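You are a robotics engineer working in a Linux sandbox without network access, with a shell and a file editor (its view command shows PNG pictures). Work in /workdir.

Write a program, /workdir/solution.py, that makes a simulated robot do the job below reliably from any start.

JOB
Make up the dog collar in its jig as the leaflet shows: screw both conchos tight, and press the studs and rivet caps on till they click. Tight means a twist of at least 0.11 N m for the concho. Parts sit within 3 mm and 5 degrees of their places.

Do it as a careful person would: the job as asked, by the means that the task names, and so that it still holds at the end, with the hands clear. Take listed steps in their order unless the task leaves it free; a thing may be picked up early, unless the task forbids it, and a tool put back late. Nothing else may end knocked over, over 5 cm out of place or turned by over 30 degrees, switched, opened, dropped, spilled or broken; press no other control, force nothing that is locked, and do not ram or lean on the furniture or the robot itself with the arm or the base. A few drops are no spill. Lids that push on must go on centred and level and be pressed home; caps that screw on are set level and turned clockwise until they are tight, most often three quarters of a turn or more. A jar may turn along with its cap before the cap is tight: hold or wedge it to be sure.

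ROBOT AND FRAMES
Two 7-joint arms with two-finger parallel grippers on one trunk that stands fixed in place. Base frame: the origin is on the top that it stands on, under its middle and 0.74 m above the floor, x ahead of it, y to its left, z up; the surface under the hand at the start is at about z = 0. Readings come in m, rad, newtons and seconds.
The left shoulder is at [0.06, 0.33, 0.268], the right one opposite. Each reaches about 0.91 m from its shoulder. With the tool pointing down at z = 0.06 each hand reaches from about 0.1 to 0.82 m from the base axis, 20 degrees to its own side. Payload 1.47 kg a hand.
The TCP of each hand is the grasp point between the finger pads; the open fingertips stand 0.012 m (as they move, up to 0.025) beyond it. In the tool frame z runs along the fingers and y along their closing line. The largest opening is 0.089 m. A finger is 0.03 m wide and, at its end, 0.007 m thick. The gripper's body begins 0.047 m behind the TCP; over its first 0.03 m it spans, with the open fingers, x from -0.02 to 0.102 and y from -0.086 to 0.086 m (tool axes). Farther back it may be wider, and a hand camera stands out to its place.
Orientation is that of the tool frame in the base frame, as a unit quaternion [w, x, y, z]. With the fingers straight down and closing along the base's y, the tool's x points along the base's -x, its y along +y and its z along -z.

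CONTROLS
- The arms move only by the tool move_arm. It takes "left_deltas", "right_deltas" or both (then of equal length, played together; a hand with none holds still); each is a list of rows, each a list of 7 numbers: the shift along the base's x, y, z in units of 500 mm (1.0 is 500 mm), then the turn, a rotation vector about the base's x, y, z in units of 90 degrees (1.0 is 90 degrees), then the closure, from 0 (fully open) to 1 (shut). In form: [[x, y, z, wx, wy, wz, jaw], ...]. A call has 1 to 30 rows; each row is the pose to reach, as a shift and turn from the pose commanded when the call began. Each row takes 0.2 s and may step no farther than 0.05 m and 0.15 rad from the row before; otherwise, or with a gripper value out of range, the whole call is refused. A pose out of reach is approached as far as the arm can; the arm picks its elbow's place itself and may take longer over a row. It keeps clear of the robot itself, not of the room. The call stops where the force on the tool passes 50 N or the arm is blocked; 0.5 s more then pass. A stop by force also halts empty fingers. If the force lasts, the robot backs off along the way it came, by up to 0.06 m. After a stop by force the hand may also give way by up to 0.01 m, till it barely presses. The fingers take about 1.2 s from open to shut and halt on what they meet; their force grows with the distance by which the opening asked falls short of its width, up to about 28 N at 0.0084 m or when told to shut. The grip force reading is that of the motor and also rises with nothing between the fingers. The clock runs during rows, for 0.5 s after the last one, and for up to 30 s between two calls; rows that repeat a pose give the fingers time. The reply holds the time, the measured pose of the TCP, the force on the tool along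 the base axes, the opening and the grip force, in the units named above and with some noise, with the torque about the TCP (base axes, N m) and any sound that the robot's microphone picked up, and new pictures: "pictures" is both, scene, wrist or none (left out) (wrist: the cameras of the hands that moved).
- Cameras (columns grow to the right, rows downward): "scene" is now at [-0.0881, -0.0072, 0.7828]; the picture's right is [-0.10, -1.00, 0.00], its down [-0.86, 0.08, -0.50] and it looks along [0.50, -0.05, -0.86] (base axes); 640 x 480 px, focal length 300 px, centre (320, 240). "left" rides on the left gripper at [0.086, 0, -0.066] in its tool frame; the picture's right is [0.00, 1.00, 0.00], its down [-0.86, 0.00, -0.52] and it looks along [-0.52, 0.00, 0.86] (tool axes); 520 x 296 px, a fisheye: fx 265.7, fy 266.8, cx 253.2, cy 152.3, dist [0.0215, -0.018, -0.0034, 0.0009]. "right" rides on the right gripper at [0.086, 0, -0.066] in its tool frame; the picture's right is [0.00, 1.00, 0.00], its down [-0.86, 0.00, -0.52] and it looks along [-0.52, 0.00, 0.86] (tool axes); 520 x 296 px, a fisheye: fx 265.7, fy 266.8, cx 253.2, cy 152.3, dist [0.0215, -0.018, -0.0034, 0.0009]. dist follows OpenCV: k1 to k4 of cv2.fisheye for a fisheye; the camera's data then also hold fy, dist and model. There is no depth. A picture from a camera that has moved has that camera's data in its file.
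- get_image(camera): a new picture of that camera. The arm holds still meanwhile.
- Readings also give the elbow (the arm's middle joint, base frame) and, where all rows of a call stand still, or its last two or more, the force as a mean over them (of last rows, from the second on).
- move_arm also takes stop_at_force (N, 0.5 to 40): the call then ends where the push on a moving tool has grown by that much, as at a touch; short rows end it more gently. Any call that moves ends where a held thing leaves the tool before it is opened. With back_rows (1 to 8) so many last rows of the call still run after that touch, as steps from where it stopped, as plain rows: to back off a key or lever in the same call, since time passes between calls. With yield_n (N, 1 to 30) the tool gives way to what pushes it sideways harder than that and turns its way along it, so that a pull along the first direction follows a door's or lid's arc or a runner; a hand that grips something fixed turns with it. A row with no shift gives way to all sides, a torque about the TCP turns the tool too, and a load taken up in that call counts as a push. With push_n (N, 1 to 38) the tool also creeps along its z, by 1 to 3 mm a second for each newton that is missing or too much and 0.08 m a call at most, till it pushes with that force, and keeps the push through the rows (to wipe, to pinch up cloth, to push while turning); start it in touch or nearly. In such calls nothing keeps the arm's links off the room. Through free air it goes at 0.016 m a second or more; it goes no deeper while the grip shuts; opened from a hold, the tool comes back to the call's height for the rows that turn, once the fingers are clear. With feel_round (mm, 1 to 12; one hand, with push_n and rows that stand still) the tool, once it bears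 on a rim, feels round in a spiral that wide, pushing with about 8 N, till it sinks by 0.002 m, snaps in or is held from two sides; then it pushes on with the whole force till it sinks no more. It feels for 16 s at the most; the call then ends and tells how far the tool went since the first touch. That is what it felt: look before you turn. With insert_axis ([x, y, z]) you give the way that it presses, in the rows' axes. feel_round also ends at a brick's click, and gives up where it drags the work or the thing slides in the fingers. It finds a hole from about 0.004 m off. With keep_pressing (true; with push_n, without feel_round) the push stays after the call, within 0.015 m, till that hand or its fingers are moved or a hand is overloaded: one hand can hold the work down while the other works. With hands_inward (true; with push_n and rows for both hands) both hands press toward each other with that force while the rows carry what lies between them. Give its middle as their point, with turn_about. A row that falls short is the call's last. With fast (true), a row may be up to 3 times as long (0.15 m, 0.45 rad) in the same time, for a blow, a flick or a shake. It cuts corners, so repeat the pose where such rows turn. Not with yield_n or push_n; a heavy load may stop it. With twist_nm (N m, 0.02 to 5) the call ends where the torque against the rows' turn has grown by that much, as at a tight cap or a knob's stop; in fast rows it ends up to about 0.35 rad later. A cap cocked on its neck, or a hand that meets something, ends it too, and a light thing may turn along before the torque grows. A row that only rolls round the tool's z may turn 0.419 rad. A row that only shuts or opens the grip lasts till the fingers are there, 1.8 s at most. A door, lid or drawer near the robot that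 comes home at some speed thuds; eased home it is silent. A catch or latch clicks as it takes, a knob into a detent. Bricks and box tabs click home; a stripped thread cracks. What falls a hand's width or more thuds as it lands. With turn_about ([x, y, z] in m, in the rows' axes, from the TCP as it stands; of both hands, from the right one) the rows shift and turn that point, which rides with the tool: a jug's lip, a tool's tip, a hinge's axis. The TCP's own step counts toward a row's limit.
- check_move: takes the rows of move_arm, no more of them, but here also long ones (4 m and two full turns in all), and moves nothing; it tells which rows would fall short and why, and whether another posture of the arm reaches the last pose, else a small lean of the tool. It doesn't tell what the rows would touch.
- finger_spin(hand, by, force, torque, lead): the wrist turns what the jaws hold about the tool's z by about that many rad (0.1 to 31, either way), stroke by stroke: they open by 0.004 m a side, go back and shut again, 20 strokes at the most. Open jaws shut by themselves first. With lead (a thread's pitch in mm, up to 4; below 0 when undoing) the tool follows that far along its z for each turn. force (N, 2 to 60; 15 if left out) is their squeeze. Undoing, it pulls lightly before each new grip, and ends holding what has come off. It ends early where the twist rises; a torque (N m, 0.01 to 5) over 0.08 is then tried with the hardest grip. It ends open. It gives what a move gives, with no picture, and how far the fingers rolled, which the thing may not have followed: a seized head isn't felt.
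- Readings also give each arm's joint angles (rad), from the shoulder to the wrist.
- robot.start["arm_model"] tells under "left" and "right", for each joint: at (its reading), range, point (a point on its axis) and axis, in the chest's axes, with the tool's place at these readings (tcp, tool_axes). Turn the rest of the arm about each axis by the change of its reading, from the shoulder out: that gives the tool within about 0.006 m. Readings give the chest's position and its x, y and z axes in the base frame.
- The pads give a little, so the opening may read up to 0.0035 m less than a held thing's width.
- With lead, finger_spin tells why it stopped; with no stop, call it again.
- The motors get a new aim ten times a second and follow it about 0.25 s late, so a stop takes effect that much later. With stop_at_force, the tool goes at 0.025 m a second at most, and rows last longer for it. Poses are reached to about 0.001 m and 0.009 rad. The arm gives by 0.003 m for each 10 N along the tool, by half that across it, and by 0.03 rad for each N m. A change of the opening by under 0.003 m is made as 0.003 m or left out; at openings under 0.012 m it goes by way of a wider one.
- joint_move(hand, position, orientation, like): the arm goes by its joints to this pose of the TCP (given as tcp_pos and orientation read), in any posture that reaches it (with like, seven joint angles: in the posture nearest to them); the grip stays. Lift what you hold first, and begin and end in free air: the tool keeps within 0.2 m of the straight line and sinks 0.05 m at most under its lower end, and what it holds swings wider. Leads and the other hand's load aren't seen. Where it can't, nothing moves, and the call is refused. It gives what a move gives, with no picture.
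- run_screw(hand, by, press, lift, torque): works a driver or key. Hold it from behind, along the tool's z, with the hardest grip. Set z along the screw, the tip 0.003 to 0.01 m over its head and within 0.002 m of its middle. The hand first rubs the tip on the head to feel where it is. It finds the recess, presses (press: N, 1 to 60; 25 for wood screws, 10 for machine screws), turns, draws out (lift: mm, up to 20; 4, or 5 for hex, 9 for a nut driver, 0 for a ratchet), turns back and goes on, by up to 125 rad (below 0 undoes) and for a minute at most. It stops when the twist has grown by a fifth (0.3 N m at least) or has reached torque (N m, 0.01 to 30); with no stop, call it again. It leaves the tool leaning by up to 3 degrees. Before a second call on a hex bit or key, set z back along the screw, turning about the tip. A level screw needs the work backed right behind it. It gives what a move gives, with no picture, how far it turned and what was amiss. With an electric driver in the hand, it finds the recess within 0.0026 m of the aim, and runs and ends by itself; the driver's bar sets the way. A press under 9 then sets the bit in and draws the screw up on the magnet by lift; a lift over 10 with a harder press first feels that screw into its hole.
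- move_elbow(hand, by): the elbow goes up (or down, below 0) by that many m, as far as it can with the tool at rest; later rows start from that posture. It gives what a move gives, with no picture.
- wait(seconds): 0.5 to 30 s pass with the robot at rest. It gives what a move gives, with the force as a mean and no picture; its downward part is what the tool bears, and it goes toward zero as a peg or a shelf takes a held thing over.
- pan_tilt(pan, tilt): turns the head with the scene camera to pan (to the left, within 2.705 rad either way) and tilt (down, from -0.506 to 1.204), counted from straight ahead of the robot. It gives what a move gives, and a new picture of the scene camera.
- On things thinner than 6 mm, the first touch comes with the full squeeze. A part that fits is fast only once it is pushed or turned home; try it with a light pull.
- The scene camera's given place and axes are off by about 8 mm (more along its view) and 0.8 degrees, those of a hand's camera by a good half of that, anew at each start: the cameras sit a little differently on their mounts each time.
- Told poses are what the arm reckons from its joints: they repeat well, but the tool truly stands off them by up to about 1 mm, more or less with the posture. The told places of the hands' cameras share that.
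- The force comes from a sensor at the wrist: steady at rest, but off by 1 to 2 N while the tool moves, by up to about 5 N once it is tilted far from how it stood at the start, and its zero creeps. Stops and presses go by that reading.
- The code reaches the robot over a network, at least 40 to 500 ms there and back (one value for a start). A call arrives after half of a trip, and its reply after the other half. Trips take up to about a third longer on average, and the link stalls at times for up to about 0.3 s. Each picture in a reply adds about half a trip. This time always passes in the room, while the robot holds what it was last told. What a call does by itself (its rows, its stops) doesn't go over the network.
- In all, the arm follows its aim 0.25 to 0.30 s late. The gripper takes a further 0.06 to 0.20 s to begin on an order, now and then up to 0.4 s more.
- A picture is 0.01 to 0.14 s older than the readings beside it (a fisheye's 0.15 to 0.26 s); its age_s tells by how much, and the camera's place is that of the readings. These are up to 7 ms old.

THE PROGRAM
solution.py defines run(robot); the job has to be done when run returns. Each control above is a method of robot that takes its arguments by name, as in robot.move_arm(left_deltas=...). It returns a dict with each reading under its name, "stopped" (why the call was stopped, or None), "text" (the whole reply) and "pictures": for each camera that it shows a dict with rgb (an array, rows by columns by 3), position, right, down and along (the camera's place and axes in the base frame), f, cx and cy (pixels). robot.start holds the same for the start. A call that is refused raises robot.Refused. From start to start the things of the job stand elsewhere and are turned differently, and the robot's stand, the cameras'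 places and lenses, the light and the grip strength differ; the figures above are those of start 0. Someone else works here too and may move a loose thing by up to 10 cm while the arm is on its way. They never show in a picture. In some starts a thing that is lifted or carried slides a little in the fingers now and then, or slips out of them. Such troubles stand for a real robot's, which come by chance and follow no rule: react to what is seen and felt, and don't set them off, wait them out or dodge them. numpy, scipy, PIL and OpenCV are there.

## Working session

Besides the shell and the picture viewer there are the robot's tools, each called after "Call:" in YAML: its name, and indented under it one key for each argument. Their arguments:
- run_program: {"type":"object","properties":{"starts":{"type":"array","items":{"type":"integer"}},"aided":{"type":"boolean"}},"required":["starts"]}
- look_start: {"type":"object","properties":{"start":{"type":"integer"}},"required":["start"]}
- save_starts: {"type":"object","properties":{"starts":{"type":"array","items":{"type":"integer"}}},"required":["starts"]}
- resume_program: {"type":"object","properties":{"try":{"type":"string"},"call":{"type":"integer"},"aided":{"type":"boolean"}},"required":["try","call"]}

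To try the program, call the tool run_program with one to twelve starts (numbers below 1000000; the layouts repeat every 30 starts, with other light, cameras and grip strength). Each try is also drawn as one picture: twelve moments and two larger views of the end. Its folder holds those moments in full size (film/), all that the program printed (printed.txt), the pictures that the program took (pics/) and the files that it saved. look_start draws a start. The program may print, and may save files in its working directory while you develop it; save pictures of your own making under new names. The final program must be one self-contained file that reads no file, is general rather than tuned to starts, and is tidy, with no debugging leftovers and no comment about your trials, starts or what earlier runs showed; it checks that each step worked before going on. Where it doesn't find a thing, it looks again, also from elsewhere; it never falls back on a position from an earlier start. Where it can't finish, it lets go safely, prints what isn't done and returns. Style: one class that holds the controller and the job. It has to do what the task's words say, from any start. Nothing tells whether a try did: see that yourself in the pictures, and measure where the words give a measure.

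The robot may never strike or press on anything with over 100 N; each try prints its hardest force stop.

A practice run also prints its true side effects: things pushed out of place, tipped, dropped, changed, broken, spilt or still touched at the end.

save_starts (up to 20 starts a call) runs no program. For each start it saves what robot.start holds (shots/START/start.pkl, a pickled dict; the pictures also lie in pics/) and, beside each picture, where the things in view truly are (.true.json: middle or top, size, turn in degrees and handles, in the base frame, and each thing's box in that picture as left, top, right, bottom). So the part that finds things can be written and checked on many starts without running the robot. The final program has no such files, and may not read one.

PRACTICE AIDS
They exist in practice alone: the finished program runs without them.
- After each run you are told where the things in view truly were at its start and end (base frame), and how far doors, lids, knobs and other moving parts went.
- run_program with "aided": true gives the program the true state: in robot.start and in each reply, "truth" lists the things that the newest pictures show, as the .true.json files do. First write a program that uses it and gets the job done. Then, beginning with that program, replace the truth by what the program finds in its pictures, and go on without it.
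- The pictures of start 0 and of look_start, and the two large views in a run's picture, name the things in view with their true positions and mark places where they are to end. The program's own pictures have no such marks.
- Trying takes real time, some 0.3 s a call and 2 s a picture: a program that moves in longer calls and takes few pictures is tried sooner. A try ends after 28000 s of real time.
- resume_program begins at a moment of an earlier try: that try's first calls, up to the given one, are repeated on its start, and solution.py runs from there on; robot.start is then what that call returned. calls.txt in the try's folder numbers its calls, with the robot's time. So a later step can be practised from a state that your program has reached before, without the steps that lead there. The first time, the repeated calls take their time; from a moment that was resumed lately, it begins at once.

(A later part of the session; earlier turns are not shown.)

```bash
cd /workdir; sed -n 1,420p dev/core_a.py
```

```text
"""Makes up the dog collar in its jig. Lengths are in millimetres, angles in radians."""
from itertools import compress
from types import SimpleNamespace

import cv2
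import numpy as np
from scipy.spatial.transform import Rotation

# The robot

HANDS = ('left', 'right')
UP = np.array([0.0, 0.0, 1.0])
FULL_OPENING = 89.0
JOINT_COMPLIANCE = 1.2e-6
TOOL_COMPLIANCE = 0.22
TIME_ALLOWED = 6000
ELBOW_SWING = 1.2
JOINT_MARGINS = (0.1, 0.1, 0.1, 0.02, 0.1, 0.1, 0.1)
PARKED = (-0.88, -0.82, 0.0, 2.64, 0.0, 1.32)
CAMERA_OFFSET = np.array([0.0, -39.4, -101.6])
CAMERA_AXES = np.array([[0, 1, 0], [-0.8559, 0, -0.5172], [-0.5172, 0, 0.8559]]).T

# The jig, in the frame of its board: the buckle lies toward +y.

BOARD_SIZE = (117.5, 329.5)
BOARD_TOP = 12.0
STRAP_TOP = 20.0
COLLAR = (-70.0, 12.0)
# From the buckle on: place along the strap, letter on the leaflet, height of the tip.
POSTS = [(166, 'C', 29.0), (134, 'D', 25.3), (96, 'B', 28.0), (58, 'D', 25.3), (24, 'A', 27.5),
         (-24, 'A', 27.5), (-58, 'D', 25.3), (-96, 'B', 28.0), (-134, 'D', 25.3), (-166, 'D', 25.3)]
# By letter: what goes on the post, and the thickness of what lies under it on the strap.
FASTENERS = {'A': ('cap', 2), 'B': ('concho', 3), 'C': ('stud', 4), 'D': ('stud', 0)}
TIGHT = 0.15
# Wooden blocks and rests: x, y, half length, half width, top.
BLOCKS = [(x, y, 4, 14, 16) for x in (-93.5, -46.5) for y in (-213, 12, 217)]
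RESTS = [(83, -115, 23, 5, 22), (83, 115, 23, 5, 22), (8, 58, 16, 3, 21), (8, 92, 16, 3, 21)]
# Whatever else stands on the board, in the form that clearance() takes.
FIXTURES = [(0, 0, 0, *BOARD_SIZE, 0, BOARD_TOP), (-70, 2, 0, 19, 300, 0, 16.5), (-70, 260, 0, 25, 32, 0, 23),
            (8, -100, 0, 0, 0, 7, 24), (8, -160, 0, 0, 0, 7, 24), (80.5, 262, 0, 7, 16, 0, 21)]
# Room left for the tools and boxes that stand farther along the bench.
BENCH_ENDS = [(0, side * (start + 300), 0, 600, 300, 0, top)
              for side in (-1, 1) for start, top in ((475, 45), (600, 120))]

# Rings of the turned things, bore first: height from the middle, radius, weight as a crease, weight as a spot.
PROFILES = {
    'stud': [(-9, 3, 0, 1), (-9, 6.8, 0.7, 0), (-2.5, 6.8, 0.4, 0), (-1, 6.8, 0, 0), (9, 1.4, 0, 2)],
    'cap': [(-6, 3, 0, 1.5), (-6, 6.3, 0.7, 0), (0.5, 6.3, 0.3, 0), (2.5, 6.1, 0, 0), (4.6, 4.4, 0, 0),
            (5.9, 1.6, 0, 0)],
    'concho': [(-7, 3.2, 0, 1.5), (-7, 12.5, 0.7, 0), (1.7, 12.5, 0.7, 0), (3.8, 6.6, 1, 0), (6.6, 3, 0, 0)],
    'spool': [(-22, 18.5, 0, 0), (22, 18.5, 1, 0), (22, 7, 1, 0)]}
# Tilts in degrees at which they rest on a flat top, and at which they may lean on something.
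RESTING_TILTS = {'stud': (0, 90, 119), 'cap': (0, 89), 'concho': (0, 90, 164, 180), 'spool': (0,)}
LEANING_TILTS = {'stud': (45, 150), 'cap': (45, 135, 180), 'concho': (33, 60, 130), 'spool': ()}
# Leans of the hand at which a part may be set down.
LEANS = np.radians(np.arange(-20, 69, 4))
# Offsets along the tool's x and y at which a hole is felt for.
SEARCH = [(0, 0), (1.1, 0), (-1.1, 0), (0, 1.1), (0, -1.1), (2.2, 0), (-2.2, 0),
          (1.2, 1.2), (-1.2, 1.2), (-1.2, -1.2), (1.2, -1.2)]

# Colours as log ratios of red and of blue to green, with their spread.
TINTS = {'board': [(-0.35, 0.3, 0.25)], 'paper': [(0.06, -0.08, 0.1)], 'strap': [(0.43, -0.62, 0.16)],
         'plate': [(0.25, -1.1, 0.4)], 'rosette': [(0.88, -0.12, 0.3)], 'tab': [(0.27, -0.16, 0.14)],
         'cap': [(0.25, -1.05, 0.3)], 'stud': [(0.04, -0.05, 0.13)], 'concho': [(0.04, -0.05, 0.13), (-0.85, -0.05, 0.25)]}
# Mixes of red, green and blue in which a thing outshines what lies around it.
TONES = {'bright': (1, 0, 0), 'dark': (0, -0.5, -0.5), 'red': (1, -1, 0), 'yellow': (-0.6, 1.3, -0.7)}
# Edge strengths are kept as whole multiples of one in this many, to save memory.
EDGE_UNIT = 2000


# Geometry. A pose is (x, y, z, yaw, roll, pitch); most functions take stacks of their arguments.

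def rotation(vector):
    return Rotation.from_rotvec(vector).as_matrix()


def unit(vectors):
    return vectors / (np.linalg.norm(vectors, axis=-1, keepdims=True) + 1e-9)


def tilted(tilt, yaw):
    return np.stack(np.broadcast_arrays(np.sin(tilt) * np.cos(yaw), np.sin(tilt) * np.sin(yaw), np.cos(tilt)), -1)


def at_height(point, z):
    return np.array([point[0], point[1], z], float)


def apart(one, other):
    """Distance in plan."""
    return np.linalg.norm(np.asarray(one)[..., :2] - np.asarray(other)[..., :2], axis=-1)


def lattice(*ranges):
    return np.stack(np.meshgrid(*ranges, indexing='ij'), -1).reshape(-1, len(ranges)).astype(float)


def frame(poses):
    return Rotation.from_euler('ZXY', np.asarray(poses)[..., 3:]).as_matrix()


def placed(points, poses):
    poses = np.asarray(poses, float)
    moved = np.reshape(points, (-1, 3)) @ frame(poses).swapaxes(-1, -2) + poses[..., None, :3]
    return moved.reshape(poses.shape[:-1] + np.shape(points))


def placed_prisms(prisms, pose):
    prisms = np.array(prisms, float)
    middles = placed(prisms[:, [0, 1, 6]], pose)
    return np.c_[middles[:, :2], prisms[:, 2] + pose[3], prisms[:, 3:6], middles[:, 2]]


def tool_axes(heading, lean=0.0):
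    """Fingers down with the camera side toward heading; a lean raises that side."""
    return (rotation(np.multiply.outer(heading, UP)) @ np.diag([1.0, -1.0, -1.0])
            @ rotation(np.multiply.outer(lean, [0.0, 1.0, 0.0])))


def fingertip(opening):
    """How far the fingertips stand beyond the TCP."""
    return np.sqrt(55.0 ** 2 - (opening / 2 - 8.5) ** 2) - 29.6


def hand_shape(openings):
    """Balls (x, y, z, radius) in the tool frame that cover the hand."""
    across = np.linspace(-15, 15, 7)
    finger = np.vstack([lattice(across, [0, 3.7, 7.5], [0], [0]), lattice(across, [0, 12], [-14], [0]),
                        lattice([-10, 0, 10], [6, 20], [-42], [9]), lattice([-10, 10], [32], [-74, -94], [14])])
    body = np.vstack([lattice([-10, 10], [-40, -20, 20, 40], [-52, -72], [14]),
                      lattice([35, 55, 75, 92], [-18, 0, 18], [-57, -77], [16]),
                      lattice([0], [0], [-110, -140, -170, -200, -230], [52])])
    finger = finger + np.stack(np.broadcast_arrays(0, openings / 2, fingertip(openings), 0), -1)[..., None, :]
    return np.concatenate([finger, finger * [1, -1, 1, 1], np.broadcast_to(body, finger.shape[:-2] + body.shape)], -2)


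def beside(points, prism):
    """Distance in plan from an upright prism (x, y, yaw, half length, half width, rounding, top); inside below 0."""
    x, y, yaw, length, width, radius, _ = prism
    dx, dy = points[..., 0] - x, points[..., 1] - y
    along = np.abs(dx * np.cos(yaw) + dy * np.sin(yaw)) - length
    across = np.abs(dy * np.cos(yaw) - dx * np.sin(yaw)) - width
    return np.hypot(np.maximum(along, 0), np.maximum(across, 0)) + np.minimum(np.maximum(along, across), 0) - radius


def clearance(points, radii, prisms):
    """Least gap, up to 40, between balls (..., n, 3) and prisms.

    Heights are known better than places, so a gap under a bare point counts sixfold.
    """
    gaps = np.full(points.shape[:-1], 40.0) + radii
    scale = np.where(np.asarray(radii) > 0, 1.0, 6.0)
    low, high = points.reshape(-1, 3).min(0), points.reshape(-1, 3).max(0)
    for prism in prisms:
        if beside((low + high) / 2, prism) < apart(low, high) / 2 + 40 + np.max(radii):
            above = np.maximum(points[..., 2] - prism[6], 0) * scale
            gaps = np.minimum(gaps, np.hypot(np.maximum(beside(points, prism), 0), above))
    return (gaps - radii).min(-1)


def hand_gap(positions, axes, openings, prisms):
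    shape = hand_shape(openings).astype(np.float32)
    points = np.asarray(positions)[:, None] + shape[..., :3] @ np.asarray(axes).swapaxes(-1, -2)
    return clearance(points.astype(np.float32), shape[..., 3], np.float32(prisms))


def extent(kind, axes, toward):
    """How far a turned thing reaches from its middle in a direction."""
    height, radius, _, _ = np.array(PROFILES[kind], float).T
    cos = np.sum(axes * toward, -1)[..., None]
    return np.max(height * cos + radius * np.sqrt(np.maximum(1 - cos ** 2, 0)), -1)


def footprint(part):
    """The prism round a turned thing."""
    yaw = np.arctan2(part.axis[1], part.axis[0])
    ahead, left, behind, top = extent(part.kind, part.axis, tilted(np.pi / 2 * np.array([1, 1, 1, 0]),
                                                                   yaw + np.pi / 2 * np.arange(4)))
    rounding = min(ahead, left) * part.axis[2] ** 4
    return (*(part.centre + tilted(np.pi / 2, yaw) * (ahead - behind) / 2)[:2], yaw,
            (ahead + behind) / 2 - rounding, left - rounding, rounding, part.centre[2] + top)


def landing(kind, centres, axes, widths, leans):
    """The TCP's height at which a part, given in the tool frame, is let go at a lean, and how badly it lands.

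    Best it lands upright; on its side it is half way there.
    """
    down = tilted(leans, np.pi)
    lowest = np.sum(centres * down, -1) + extent(kind, axes, down)
    corner = 15 * np.abs(np.sin(leans)) + fingertip(widths) * np.cos(leans) + 0.7
    tilt = np.degrees(np.arccos(np.clip(-np.sum(axes * down, -1), -1, 1)))
    cost = np.minimum(0.04 * tilt + 0.5 * np.maximum(tilt - 25, 0), 12 + 0.3 * np.abs(tilt - 90))
    return np.maximum(lowest, corner), cost + 2 * np.maximum(corner - lowest, 0) + 0.5 * np.abs(leans)


def grounds(point, prisms):
    """Heights of the tops that a thing near a point may rest on."""
    inside = np.array([beside(np.asarray(point), prism) for prism in prisms])
    tops = prisms[:, 6]
    return np.unique(tops[(inside < 8) & (tops < 27) & (tops >= tops[inside < -14].max())])


# Outlines: short segments (n, 2, 3) that keep the thing on their left.

def polyline(corners, z, step):
    runs = [np.linspace(a, b, int(np.ceil(apart(a, b) / step)) + 1) for a, b in zip(corners, corners[1:])]
    return np.insert(np.vstack([np.stack([run[:-1], run[1:]], 1) for run in runs]), 2, z, axis=2)


def rectangle(x, y, half_x, half_y, z, step=5.0):
    return polyline(np.array([[1, 1], [-1, 1], [-1, -1], [1, -1], [1, 1]]) * [half_x, half_y] + [x, y], z, step)


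def circle(y, radius, count):
    """Round a disc, or with a negative count round a hole."""
    angles = np.linspace(0, 2 * np.pi, abs(count) + 1) * np.sign(count)
    corners = tilted(np.pi / 2, angles) * radius / np.cos(np.pi / count) + [0, y, 0]
    return np.stack([corners[:-1], corners[1:]], 1)


def drawing(tone, rim, skirt, holes=()):
    """A flat thing's edges; where its side shows, the rim appears lower by the skirt."""
    segments = np.vstack([rim, *(circle(y, 2.8, -8) for y in holes)])
    return SimpleNamespace(tone=tone, rim=rim, segments=segments, skirt=skirt * (np.arange(len(segments)) < len(rim)))


def joined(*models):
    """One drawing from pairs of a drawing and its place."""
    return SimpleNamespace(tone=models[0][0].tone, skirt=np.concatenate([model.skirt for model, _ in models]),
                           segments=np.vstack([model.segments + place for model, place in models]))


def wood():
    return drawing('bright', np.vstack([rectangle(*block, 4) for block in BLOCKS + RESTS]), 2)


def leaflet_card():
    """The lower edges of the leaflet, from the middle of its foot."""
    return drawing('bright', polyline(np.array([[170, 210], [0, 210], [0, -210], [170, -210]]), 0, 20), 0)


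def make_flat(name, post):
    """A flat part that goes over the posts, with its places on the board (of its top) and the ways to grip it.

    A grip is the heading of the hand, the width, and the place of the pads along the part.
    """
    x, y = COLLAR
    quarter, eighths = np.pi / 2, np.arange(8) * np.pi / 4
    if name == 'strap':
        flat = SimpleNamespace(
            look=drawing('bright', rectangle(0, 0, 16.5, 200, 0, 10), 1.7, [place for place, _, _ in POSTS]),
            thickness=3.5, rack=(83, 0, 25.5), seat=(x, y, STRAP_TOP), turns=(0, np.pi),
            prisms=[(0, 0, 0, 16.5, 200, 0, 0)], grips=lattice([quarter, -quarter], [33], [0, -25, 25, -50, 50]))
    elif name == 'plate':
        flat = SimpleNamespace(
            look=drawing('yellow', rectangle(0, 0, 11, 36.3, 0), 1, (-24, 24)),
            thickness=2, rack=(8, 75, 23), seat=(x, y, STRAP_TOP + 2), turns=(0, np.pi),
            prisms=[(0, 0, 0, 11, 36.3, 0, 0)],
            grips=np.vstack([lattice([0, np.pi], [72.6], [0]), lattice([quarter, -quarter], [22], [0])]))
    elif name == 'rosette':
        flat = SimpleNamespace(
            look=drawing('red', circle(0, 17.5, 24), 2.5, [0]),
            thickness=3, rack=(8, -100 if post > 0 else -160, 24), seat=(x, y + post, STRAP_TOP + 3), turns=eighths,
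            prisms=[(0, 0, 0, 0, 0, 18, 0)], grips=lattice(eighths, [35.5], [0]))
    else:
        flat = SimpleNamespace(
            look=drawing('dark', polyline(np.array([[-11, 10], [-11, -20], [11, -20], [11, 10]]), 0, 3), 4),
            thickness=4, rack=(80.5, 262, 25), seat=(x, y + post + 10, STRAP_TOP + 4), turns=[0],
            prisms=[(0, 0, 0, 11, 20, 0, 0), (0, 15, 0, 14, 3, 0, 26)], grips=lattice([quarter, -quarter], [22], [-14]))
    flat.name, flat.pose, flat.done = name, None, False
    return flat


def contour(kind, centres, axes, eye, count):
    """Segments and weights of the outline, and of the bright spots, that turned things show to an eye."""
    height, radius, crease, spot = np.array(PROFILES[kind], float).T
    outward = unit(np.c_[np.r_[-1, -np.diff(radius), 1], np.r_[0, np.diff(height), 0]])
    sight = unit(eye - centres)
    cos = np.sum(sight * axes, -1)[:, None]
    sin = np.sqrt(np.maximum(1 - cos ** 2, 1e-9))
    near = (sight - cos * axes) / sin
    frames = np.stack([near, np.cross(axes, near), axes], 1)
    rings = np.vstack(np.multiply.outer(radius, circle(0, 1, count)) + np.outer(height, UP)[:, None, None])
    bearings = (np.arange(count) + 0.5) * 2 * np.pi / count
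    facing = np.clip(0.5 + 6 * ((cos * outward[:, 0])[..., None]
                                + (sin * outward[:, 1])[..., None] * np.cos(bearings)), 0, 1)
    below, above = facing[:, :-1], facing[:, 1:]
    shown = np.abs(below - above) + below * above * crease[:, None]
    spots = np.where(height[:, None] < 0, below, above) * spot[:, None] * np.abs(cos[..., None])
    grazing = -cos * outward[1:-1, 0] / (sin * outward[1:-1, 1] + 1e-6)
    turn = np.arccos(np.clip(grazing, -1, 1))[..., None, None, None] * np.array([1, -1])[:, None, None]
    shares = np.array([[0, 1], [1, 2], [2, 3]]) / 3
    r, h = (value[:-1, None, None, None] + np.diff(value)[:, None, None, None] * shares for value in (radius, height))
    limbs = np.stack(np.broadcast_arrays(r * np.cos(turn), r * np.sin(turn), h), -1).reshape(len(cos), -1, 2, 3)
    local = np.concatenate([np.broadcast_to(rings, (len(cos), *rings.shape)), limbs], 1)
    steps = local[:, :, 1] - local[:, :, 0]
    lengths = np.hypot(steps[..., 1], steps[..., 0] * cos - steps[..., 2] * sin)
    weights = np.c_[shown.reshape(len(cos), -1), np.repeat(np.abs(grazing) < 1, 6, 1)] * lengths
    segments = (local.reshape(len(cos), -1, 3) @ frames + centres[:, None]).reshape(local.shape)
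    marked = np.flatnonzero(np.repeat(spot, count))
    return (segments, weights), (segments[:, marked], spots.reshape(len(cos), -1)[:, marked] * lengths[:, marked])


# Pictures. Pixels are complex numbers: column + i * row.

def make_view(picture):
    left, _, right = np.linalg.svd(np.array([picture['right'], picture['down'], picture['along']]).T)
    return SimpleNamespace(
        rgb=np.ascontiguousarray(picture['rgb']), clear=np.ones(picture['rgb'].shape[:2], np.float32), cache={},
        origin=np.array(picture['position']) * 1000, axes=left @ right,
        fx=picture['f'], fy=picture.get('fy', picture['f']), cx=picture['cx'], cy=picture['cy'],
        dist=np.float32([*picture['dist'][::-1], 1]) if 'dist' in picture else None)


def hand_view(picture, tcp, opening, mount):
    view = make_view(picture)
    view.tcp, view.tool, view.opening = tcp, view.axes @ CAMERA_AXES.T, opening
    return aim_view(view, mount)


def aim_view(view, mount):
    """Place a hand's view by the error of its camera's mount, and blank out the fingers."""
    told = view.tool @ CAMERA_AXES
    view.origin, view.axes = view.tcp + told @ (CAMERA_OFFSET + mount[:3]), told @ rotation(mount[3:])
    end, half = fingertip(view.opening), view.opening / 2
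    finger = np.vstack([lattice([-16, 16], [half - 1.4, half + 9.4], [end + 1.4]),
                        lattice([-16, 16], [half - 1.4, half + 24], [end - 42])])
    view.clear[:] = 0
    view.clear[1:-1, 1:-1] = 1
    for side in (1, -1):
        blank(view, view.tcp + (finger * [1, side, 1]) @ view.tool.T)
    return view


def blank(view, points):
    """Leave out of a view what lies behind a thing with these corners."""
    pixels = project(view, points)
    cv2.fillConvexPoly(view.clear, cv2.convexHull(np.c_[pixels.real, pixels.imag].round().astype(np.int32)), 0)
    view.cache = {}


def closeup(view, point, reach):
    """The part of a view that shows what is within reach of a point."""
    pixel, half = project(view, point), int(reach * view.fx / np.linalg.norm(point - view.origin)) + 15
    top, left = np.clip([int(pixel.imag) - half, int(pixel.real) - half], 0, np.array(view.clear.shape) - 15)
    window = np.s_[top:top + 2 * half, left:left + 2 * half]
    return SimpleNamespace(**{**vars(view), 'rgb': view.rgb[window], 'clear': view.clear[window], 'cache': {},
                              'cx': view.cx - int(left), 'cy': view.cy - int(top)})


def project(view, points):
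    x, y, z = np.moveaxis(((points - view.origin) @ view.axes).astype(np.float32), -1, 0)
    radius = np.hypot(x, y) + 1e-6
    angle = np.arctan2(radius, z)
    if view.dist is None:
        bent = np.tan(np.minimum(angle, 1.5))
    else:
        bent = angle * np.polyval(view.dist, np.minimum(angle * angle, 2.5))
    return (x * bent / radius * view.fx + view.cx) + 1j * (y * bent / radius * view.fy + view.cy)


def sample(image, pixels):
    """The image at these pixels; zero outside it."""
    pixels = np.asarray(pixels, np.complex64)
    flat = np.resize(pixels, (-(-pixels.size // 1024), 1024))
    values = cv2.remap(image, flat.view(np.float32).reshape(-1, 1024, 2), None, cv2.INTER_LINEAR)
    return values.reshape(-1, *image.shape[2:])[:pixels.size].reshape(pixels.shape + image.shape[2:])


def smooth(image, blur):
    return cv2.GaussianBlur(np.asarray(image, np.float32), (0, 0), blur)


def likeness(view, tint):
    """From 0 to 1: how close a view's colours are to a tint."""
    if tint not in view.cache:
        rgb = smooth(view.rgb, 0.7)
        ratios = np.log((rgb[..., [0, 2]] + 2) / (rgb[..., [1]] + 2))
        alike = np.max([np.exp(-np.sum((ratios - np.float32([red, blue])) ** 2, -1) / (2 * spread ** 2))
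                        for red, blue, spread in TINTS[tint]], 0)
        view.cache[tint] = alike * np.clip(rgb.max(-1) / 25 - 1, 0, 1) * view.clear
    return view.cache[tint]


def glints(view):
    """From 0 to 1: small white spots. A stud on its base mirrors the bench, and only its tip shines."""
    if 'glints' not in view.cache:
        pale = view.rgb.min(-1)
        view.cache['glints'] = np.clip(smooth(pale, 0.7) / (smooth(pale, 3) + 5) - 1, 0, 1) * likeness(view, 'stud')
    return view.cache['glints']


def edges(view, tone, blur):
    """Edges at twice the picture's size, evened out in contrast, with the clear area as third plane.

    With a tone they are its gradient; without one, colour edges of either sign, their angle doubled.
    """
    if (tone, blur) not in view.cache:
        rgb = cv2.resize(np.float32(view.rgb), None, fx=2, fy=2, interpolation=cv2.INTER_CUBIC).clip(0)
        mixes = [TONES[tone]] if tone else [(0.33, 0.33, 0.33), (1, -1, 0), (0, 1, -1)]
        planes = smooth(rgb @ np.float32(mixes).T, 2 * blur)
        slope = (cv2.Sobel(planes, -1, 1, 0) + 1j * cv2.Sobel(planes, -1, 0, 1)) * (blur + 0.6) / 4
        if not tone:
            slope = np.sum(slope ** 2, -1)
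            slope /= np.sqrt(np.abs(slope)) + 1e-6
        level = np.sqrt(smooth(np.abs(slope) ** 2, 4 + 2 * blur)) + 1 + 0.02 * smooth(rgb[..., 1], 8)
        clear = cv2.resize(view.clear, None, fx=2, fy=2)
        slope *= clear / level
        view.cache[tone, blur] = np.int16(np.dstack([slope.real, slope.imag, clear]) * EDGE_UNIT)
    return view.cache[tone, blur]


def match(view, segments, weights, tone, blur):
    """How much edge a view shows along segments (..., n, 2, 3), and how much of them it can see."""
    ends = project(view, segments)
    along = ends[..., 1] - ends[..., 0]
    across = -1j * along / (np.abs(along) + 1e-6)
    across = across if tone else across ** 2
    found = sample(edges(view, tone, blur), ends.sum(-1) + 0.5 + 0.5j) / np.float32(EDGE_UNIT)
```

```bash
cd /workdir; sed -n 421,599p dev/core_a.py
```

```text
    response = found[..., 0] * across.real + found[..., 1] * across.imag
    return np.array([np.sum(weights * response, -1), np.sum(weights * found[..., 2], -1)])


def cover(view, outline, poses, tint, depth):
    """How much more of a tint lies in a band inside an outline than in one outside it."""
    inward = np.cross(UP, unit(outline[:, 1] - outline[:, 0])) * depth
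    bands = outline.mean(1) + np.array([1, 0.35, -0.35, -1])[:, None, None] * inward
    return sample(likeness(view, tint), project(view, placed(bands, poses))).mean(-1) @ [0.5, 0.5, -0.5, -0.5]


def in_sight(view, points, prisms):
    """Which points show in a view, with nothing in front of them."""
    rays = points[:, None] + unit(view.origin - points)[:, None] * np.array([0, 8, 16, 25, 35, 50, 80, 130])[:, None]
    return (sample(view.clear, project(view, points)) > 0.9) & (clearance(rays, 0, prisms) > 1)


# Fitting

def scan(score, candidates):
    return np.concatenate([score(batch) for batch in np.array_split(candidates, 1 + len(candidates) // 1000)])


def climb(score, start, spread, rounds=12, count=120):
    """The parameters near start that score best, by a cross-entropy search."""
    random = np.random.default_rng(0)
    middle, shape = np.array(start, float), np.diag(spread)
    weights = np.log(count // 5 + 0.5) - np.log(np.arange(count // 5) + 1)
    weights /= weights.sum()
    for _ in range(rounds):
        steps = random.standard_normal((count, len(shape))) @ shape
        best = steps[np.argsort(-score(middle + steps))[:len(weights)]]
        middle += weights @ best
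        shape = np.linalg.qr(np.vstack([0.3 * shape, np.sqrt(weights)[:, None] * best]), 'r')
    return middle


def as_seen(model, pose, view):
    """A drawing's segments as a view sees them near a pose, and their weights."""
    eye = (view.origin - pose[:3]) @ frame(pose)
    sight = eye - model.segments.mean(1)
    side_shows = np.sum(np.cross(model.segments[:, 1] - model.segments[:, 0], UP) * sight, 1) > 0
    weights = np.minimum(180 / np.linalg.norm(sight, axis=1), 1) ** 2
    return model.segments - (side_shows * model.skirt)[:, None, None] * UP, weights


def fit_drawings(models, views, guess, spread):
    """The pose, about a spread off a guess at most, that fits drawings to views, and how well they fit."""
    seen = [(view, model.tone, *as_seen(model, guess, view)) for view in views for model in models]
    spread = np.array(spread, float)

    def tally(poses, blur):
        return sum(match(view, placed(segments, poses), weights, tone, blur) for view, tone, segments, weights in seen)

    def score(poses, blur):
        return tally(poses, blur)[0] - 0.5 * np.sum(((poses - guess) / (spread + 1e-9)) ** 2, 1)

    pose = climb(lambda poses: score(poses, 1.5), guess, spread, 10, 200)
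    pose = climb(lambda poses: score(poses, 0.5), pose, spread / 4, 12)
    found, visible = tally(pose[None], 0.5)[:, 0]
    return pose, found / (visible + 2)


def fit_mount(model, views, board):
    """The error of a hand camera's mount, and the board's pose, from views of the racked board.

    The first four views differ by a turn of the wrist alone.
    """
    shifts = []
    steps = np.arange(-42, 43, 2.0)
    candidates = lattice(steps, steps, [-12, -8, -4, 0, 4, 8, 12], [0], [0], [0])
    for view in views[:4]:
        segments, weights = as_seen(model, board, view)
        near = weights > 0.45

        def score(changes):
            return match(view, placed(segments[near], board + changes), 1.0, model.tone, 1.5)[0]

        shifts.append(climb(score, candidates[np.argmax(scan(score, candidates))], [2, 2, 3, 0.015, 0, 0], 8))
    shifts = np.array(shifts)
    system = np.vstack([np.c_[-view.axes, np.eye(3)[:, :2]] for view in views[:4]])
    offsets = np.linalg.lstsq(system, shifts[:, :3].ravel(), rcond=None)[0]
    board = board + [*offsets[3:], 0, np.median(shifts[:, 3]), 0, 0]
    seen = [(view, *as_seen(model, board, view)) for view in views]
    moves = np.eye(6)[[0, 1, 3]]

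    def tally(errors, blur):
        total = 0
        for view, segments, _ in seen:
            points = placed(segments, board + errors[:, 6:] @ moves)
            local = ((points - view.origin) @ view.axes).reshape(len(errors), -1, 3) - errors[:, None, :3]
            points = (local @ rotation(errors[:, 3:6]) @ view.axes.T + view.origin).reshape(points.shape)
            total = total + match(view, points, 1.0, model.tone, blur)
        return total

    spread = np.array([1.5, 1.5, 1.5, 0.01, 0.01, 0.01, 1.5, 1.5, 0.005])
    best = climb(lambda errors: tally(errors, 1.5)[0], np.r_[offsets[:3], np.zeros(6)], spread, 20)
    best = climb(lambda errors: tally(errors, 0.5)[0], best, spread / 3, 25)
    found, visible = tally(best[None], 0.5)[:, 0]
    return best[:6], board + best[6:] @ moves, found / (visible + 2)


def part_match(kind, views, poses, blur, count=16):
    """Score and quality of a turned thing at poses (middle, axis)."""
    total = 0
    for view in views:
        outline, spots = contour(kind, poses[:, :3], unit(poses[:, 3:]), view.origin, count)
        total = total + match(view, *outline, None, blur)
        if spots[1].size:
            total = total + match(view, *spots, 'bright', blur)
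    found, visible = total
    return (found - 0.25 * visible) / len(views), found / (visible + 5)


def fit_part(kind, views, guess, reach, floors, trials=5):
    """The turned thing of a kind that best fits the views near a guess, resting on one of the floors."""
    resting = np.radians(RESTING_TILTS[kind])
    axes = np.vstack([tilted(tilt, np.linspace(0, 2 * np.pi, 1 + int(18 * np.sin(tilt)), endpoint=False))
                      for tilt in np.r_[resting, np.radians(LEANING_TILTS[kind])]])
    steps = np.arange(-reach, reach + 1, 2.0)
    grid = lattice(guess[0] + steps, guess[1] + steps, floors, np.arange(len(axes)))
    axes = axes[grid[:, 3].astype(int)]
    starts = np.c_[grid[:, :2], grid[:, 2] + extent(kind, axes, -UP), axes]

    def score(poses, blur, count=16):
        axis = unit(poses[:, 3:])
        afloat = np.abs((poses[:, 2] - extent(kind, axis, -UP))[:, None] - floors).min(1)
        leaning = np.abs(np.arccos(axis[:, 2:]) - resting).min(1)
        return (part_match(kind, views, poses, blur, count)[0] - 2 * np.maximum(afloat - 0.5, 0) ** 2
                - 4 * np.minimum(leaning / 0.15, 1) - 20 * (np.linalg.norm(poses[:, 3:], axis=1) - 1) ** 2)

    scores, found = scan(lambda poses: score(poses, 1.0, 10), starts), []
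    for _ in range(trials):
        start = starts[np.argmax(scores)]
        scores[(axes @ start[3:] > 0.85) & (np.linalg.norm(starts[:, :3] - start[:3], axis=1) < 5)] = -np.inf
        found.append(climb(lambda poses: score(poses, 0.6), start, [1, 1, 0.5, 0.1, 0.1, 0.06], 7, 50))
    found = np.array(found)
    scores = score(found, 0.4)
    best = climb(lambda poses: score(poses, 0.4), found[np.argmax(scores)], [0.3, 0.3, 0.3, 0.04, 0.04, 0.04], 7, 80)
    rival = np.max(scores[unit(found[:, 3:]) @ unit(best[3:]) < 0.85], initial=0)
    part = SimpleNamespace(kind=kind, centre=best[:3], axis=unit(best[3:]), score=scores.max(),
                           doubt=rival / max(scores.max(), 1))
    part.quality = part_match(kind, views, best[None], 0.4)[1][0] * (filling(part, views) if kind in TINTS else 1)
    heights = floors + extent(kind, part.axis, -UP)
    part.centre = at_height(part.centre, heights[np.argmin(np.abs(heights - part.centre[2]))])
    return part


def merit(part):
    return part.quality * np.sqrt(max(part.score, 0))


def skin(part, trim, share):
    """Points on a turned part, between ends trimmed by so much, at a share of its radius."""
    height, radius, _, _ = np.array(PROFILES[part.kind], float).T
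    levels = np.linspace(height[0] + trim + 0.01, height[-1] - 2 * trim - 0.01, 7)
    rings = [circle(0, share * np.interp(level, height, radius), 16)[:, 0] + level * UP for level in levels]
    return part.centre + Rotation.align_vectors([part.axis], [UP])[0].apply(np.vstack(rings))


def filling(part, views):
    """How much of a turned part's body shows its colour, or how well an upright stud's tip shines."""
    body = skin(part, 1, 0.8)
    found, visible = np.sum([[sample(plane, project(view, body)).sum()
                              for plane in (likeness(view, part.kind), view.clear)] for view in views], 0)
    tip = part.centre + PROFILES['stud'][-1][0] * part.axis + lattice([-0.8, 0, 0.8], [-0.8, 0, 0.8], [0])
    shine = np.mean([sample(glints(view), project(view, tip)).max() for view in views])
    return max(found / (visible + 2), min(1.3 * shine, 0.7) * (part.kind == 'stud' and part.axis[2] > 0.9))


def peaks(strength, least, spacing):
    return (strength == cv2.dilate(strength, np.ones((spacing, spacing)))) & (strength > least)


def find_rough(score, xs, ys, yaws, z=0.0, pitch=0.0):
    """The best pose in a range, and its score."""
    poses = lattice(xs, ys, [z], yaws, [0], [pitch])
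    pose = climb(score, poses[np.argmax(scan(score, poses))], [4, 4, 0, 0.02, 0, 0])
    return pose, score(pose[None])[0]
```

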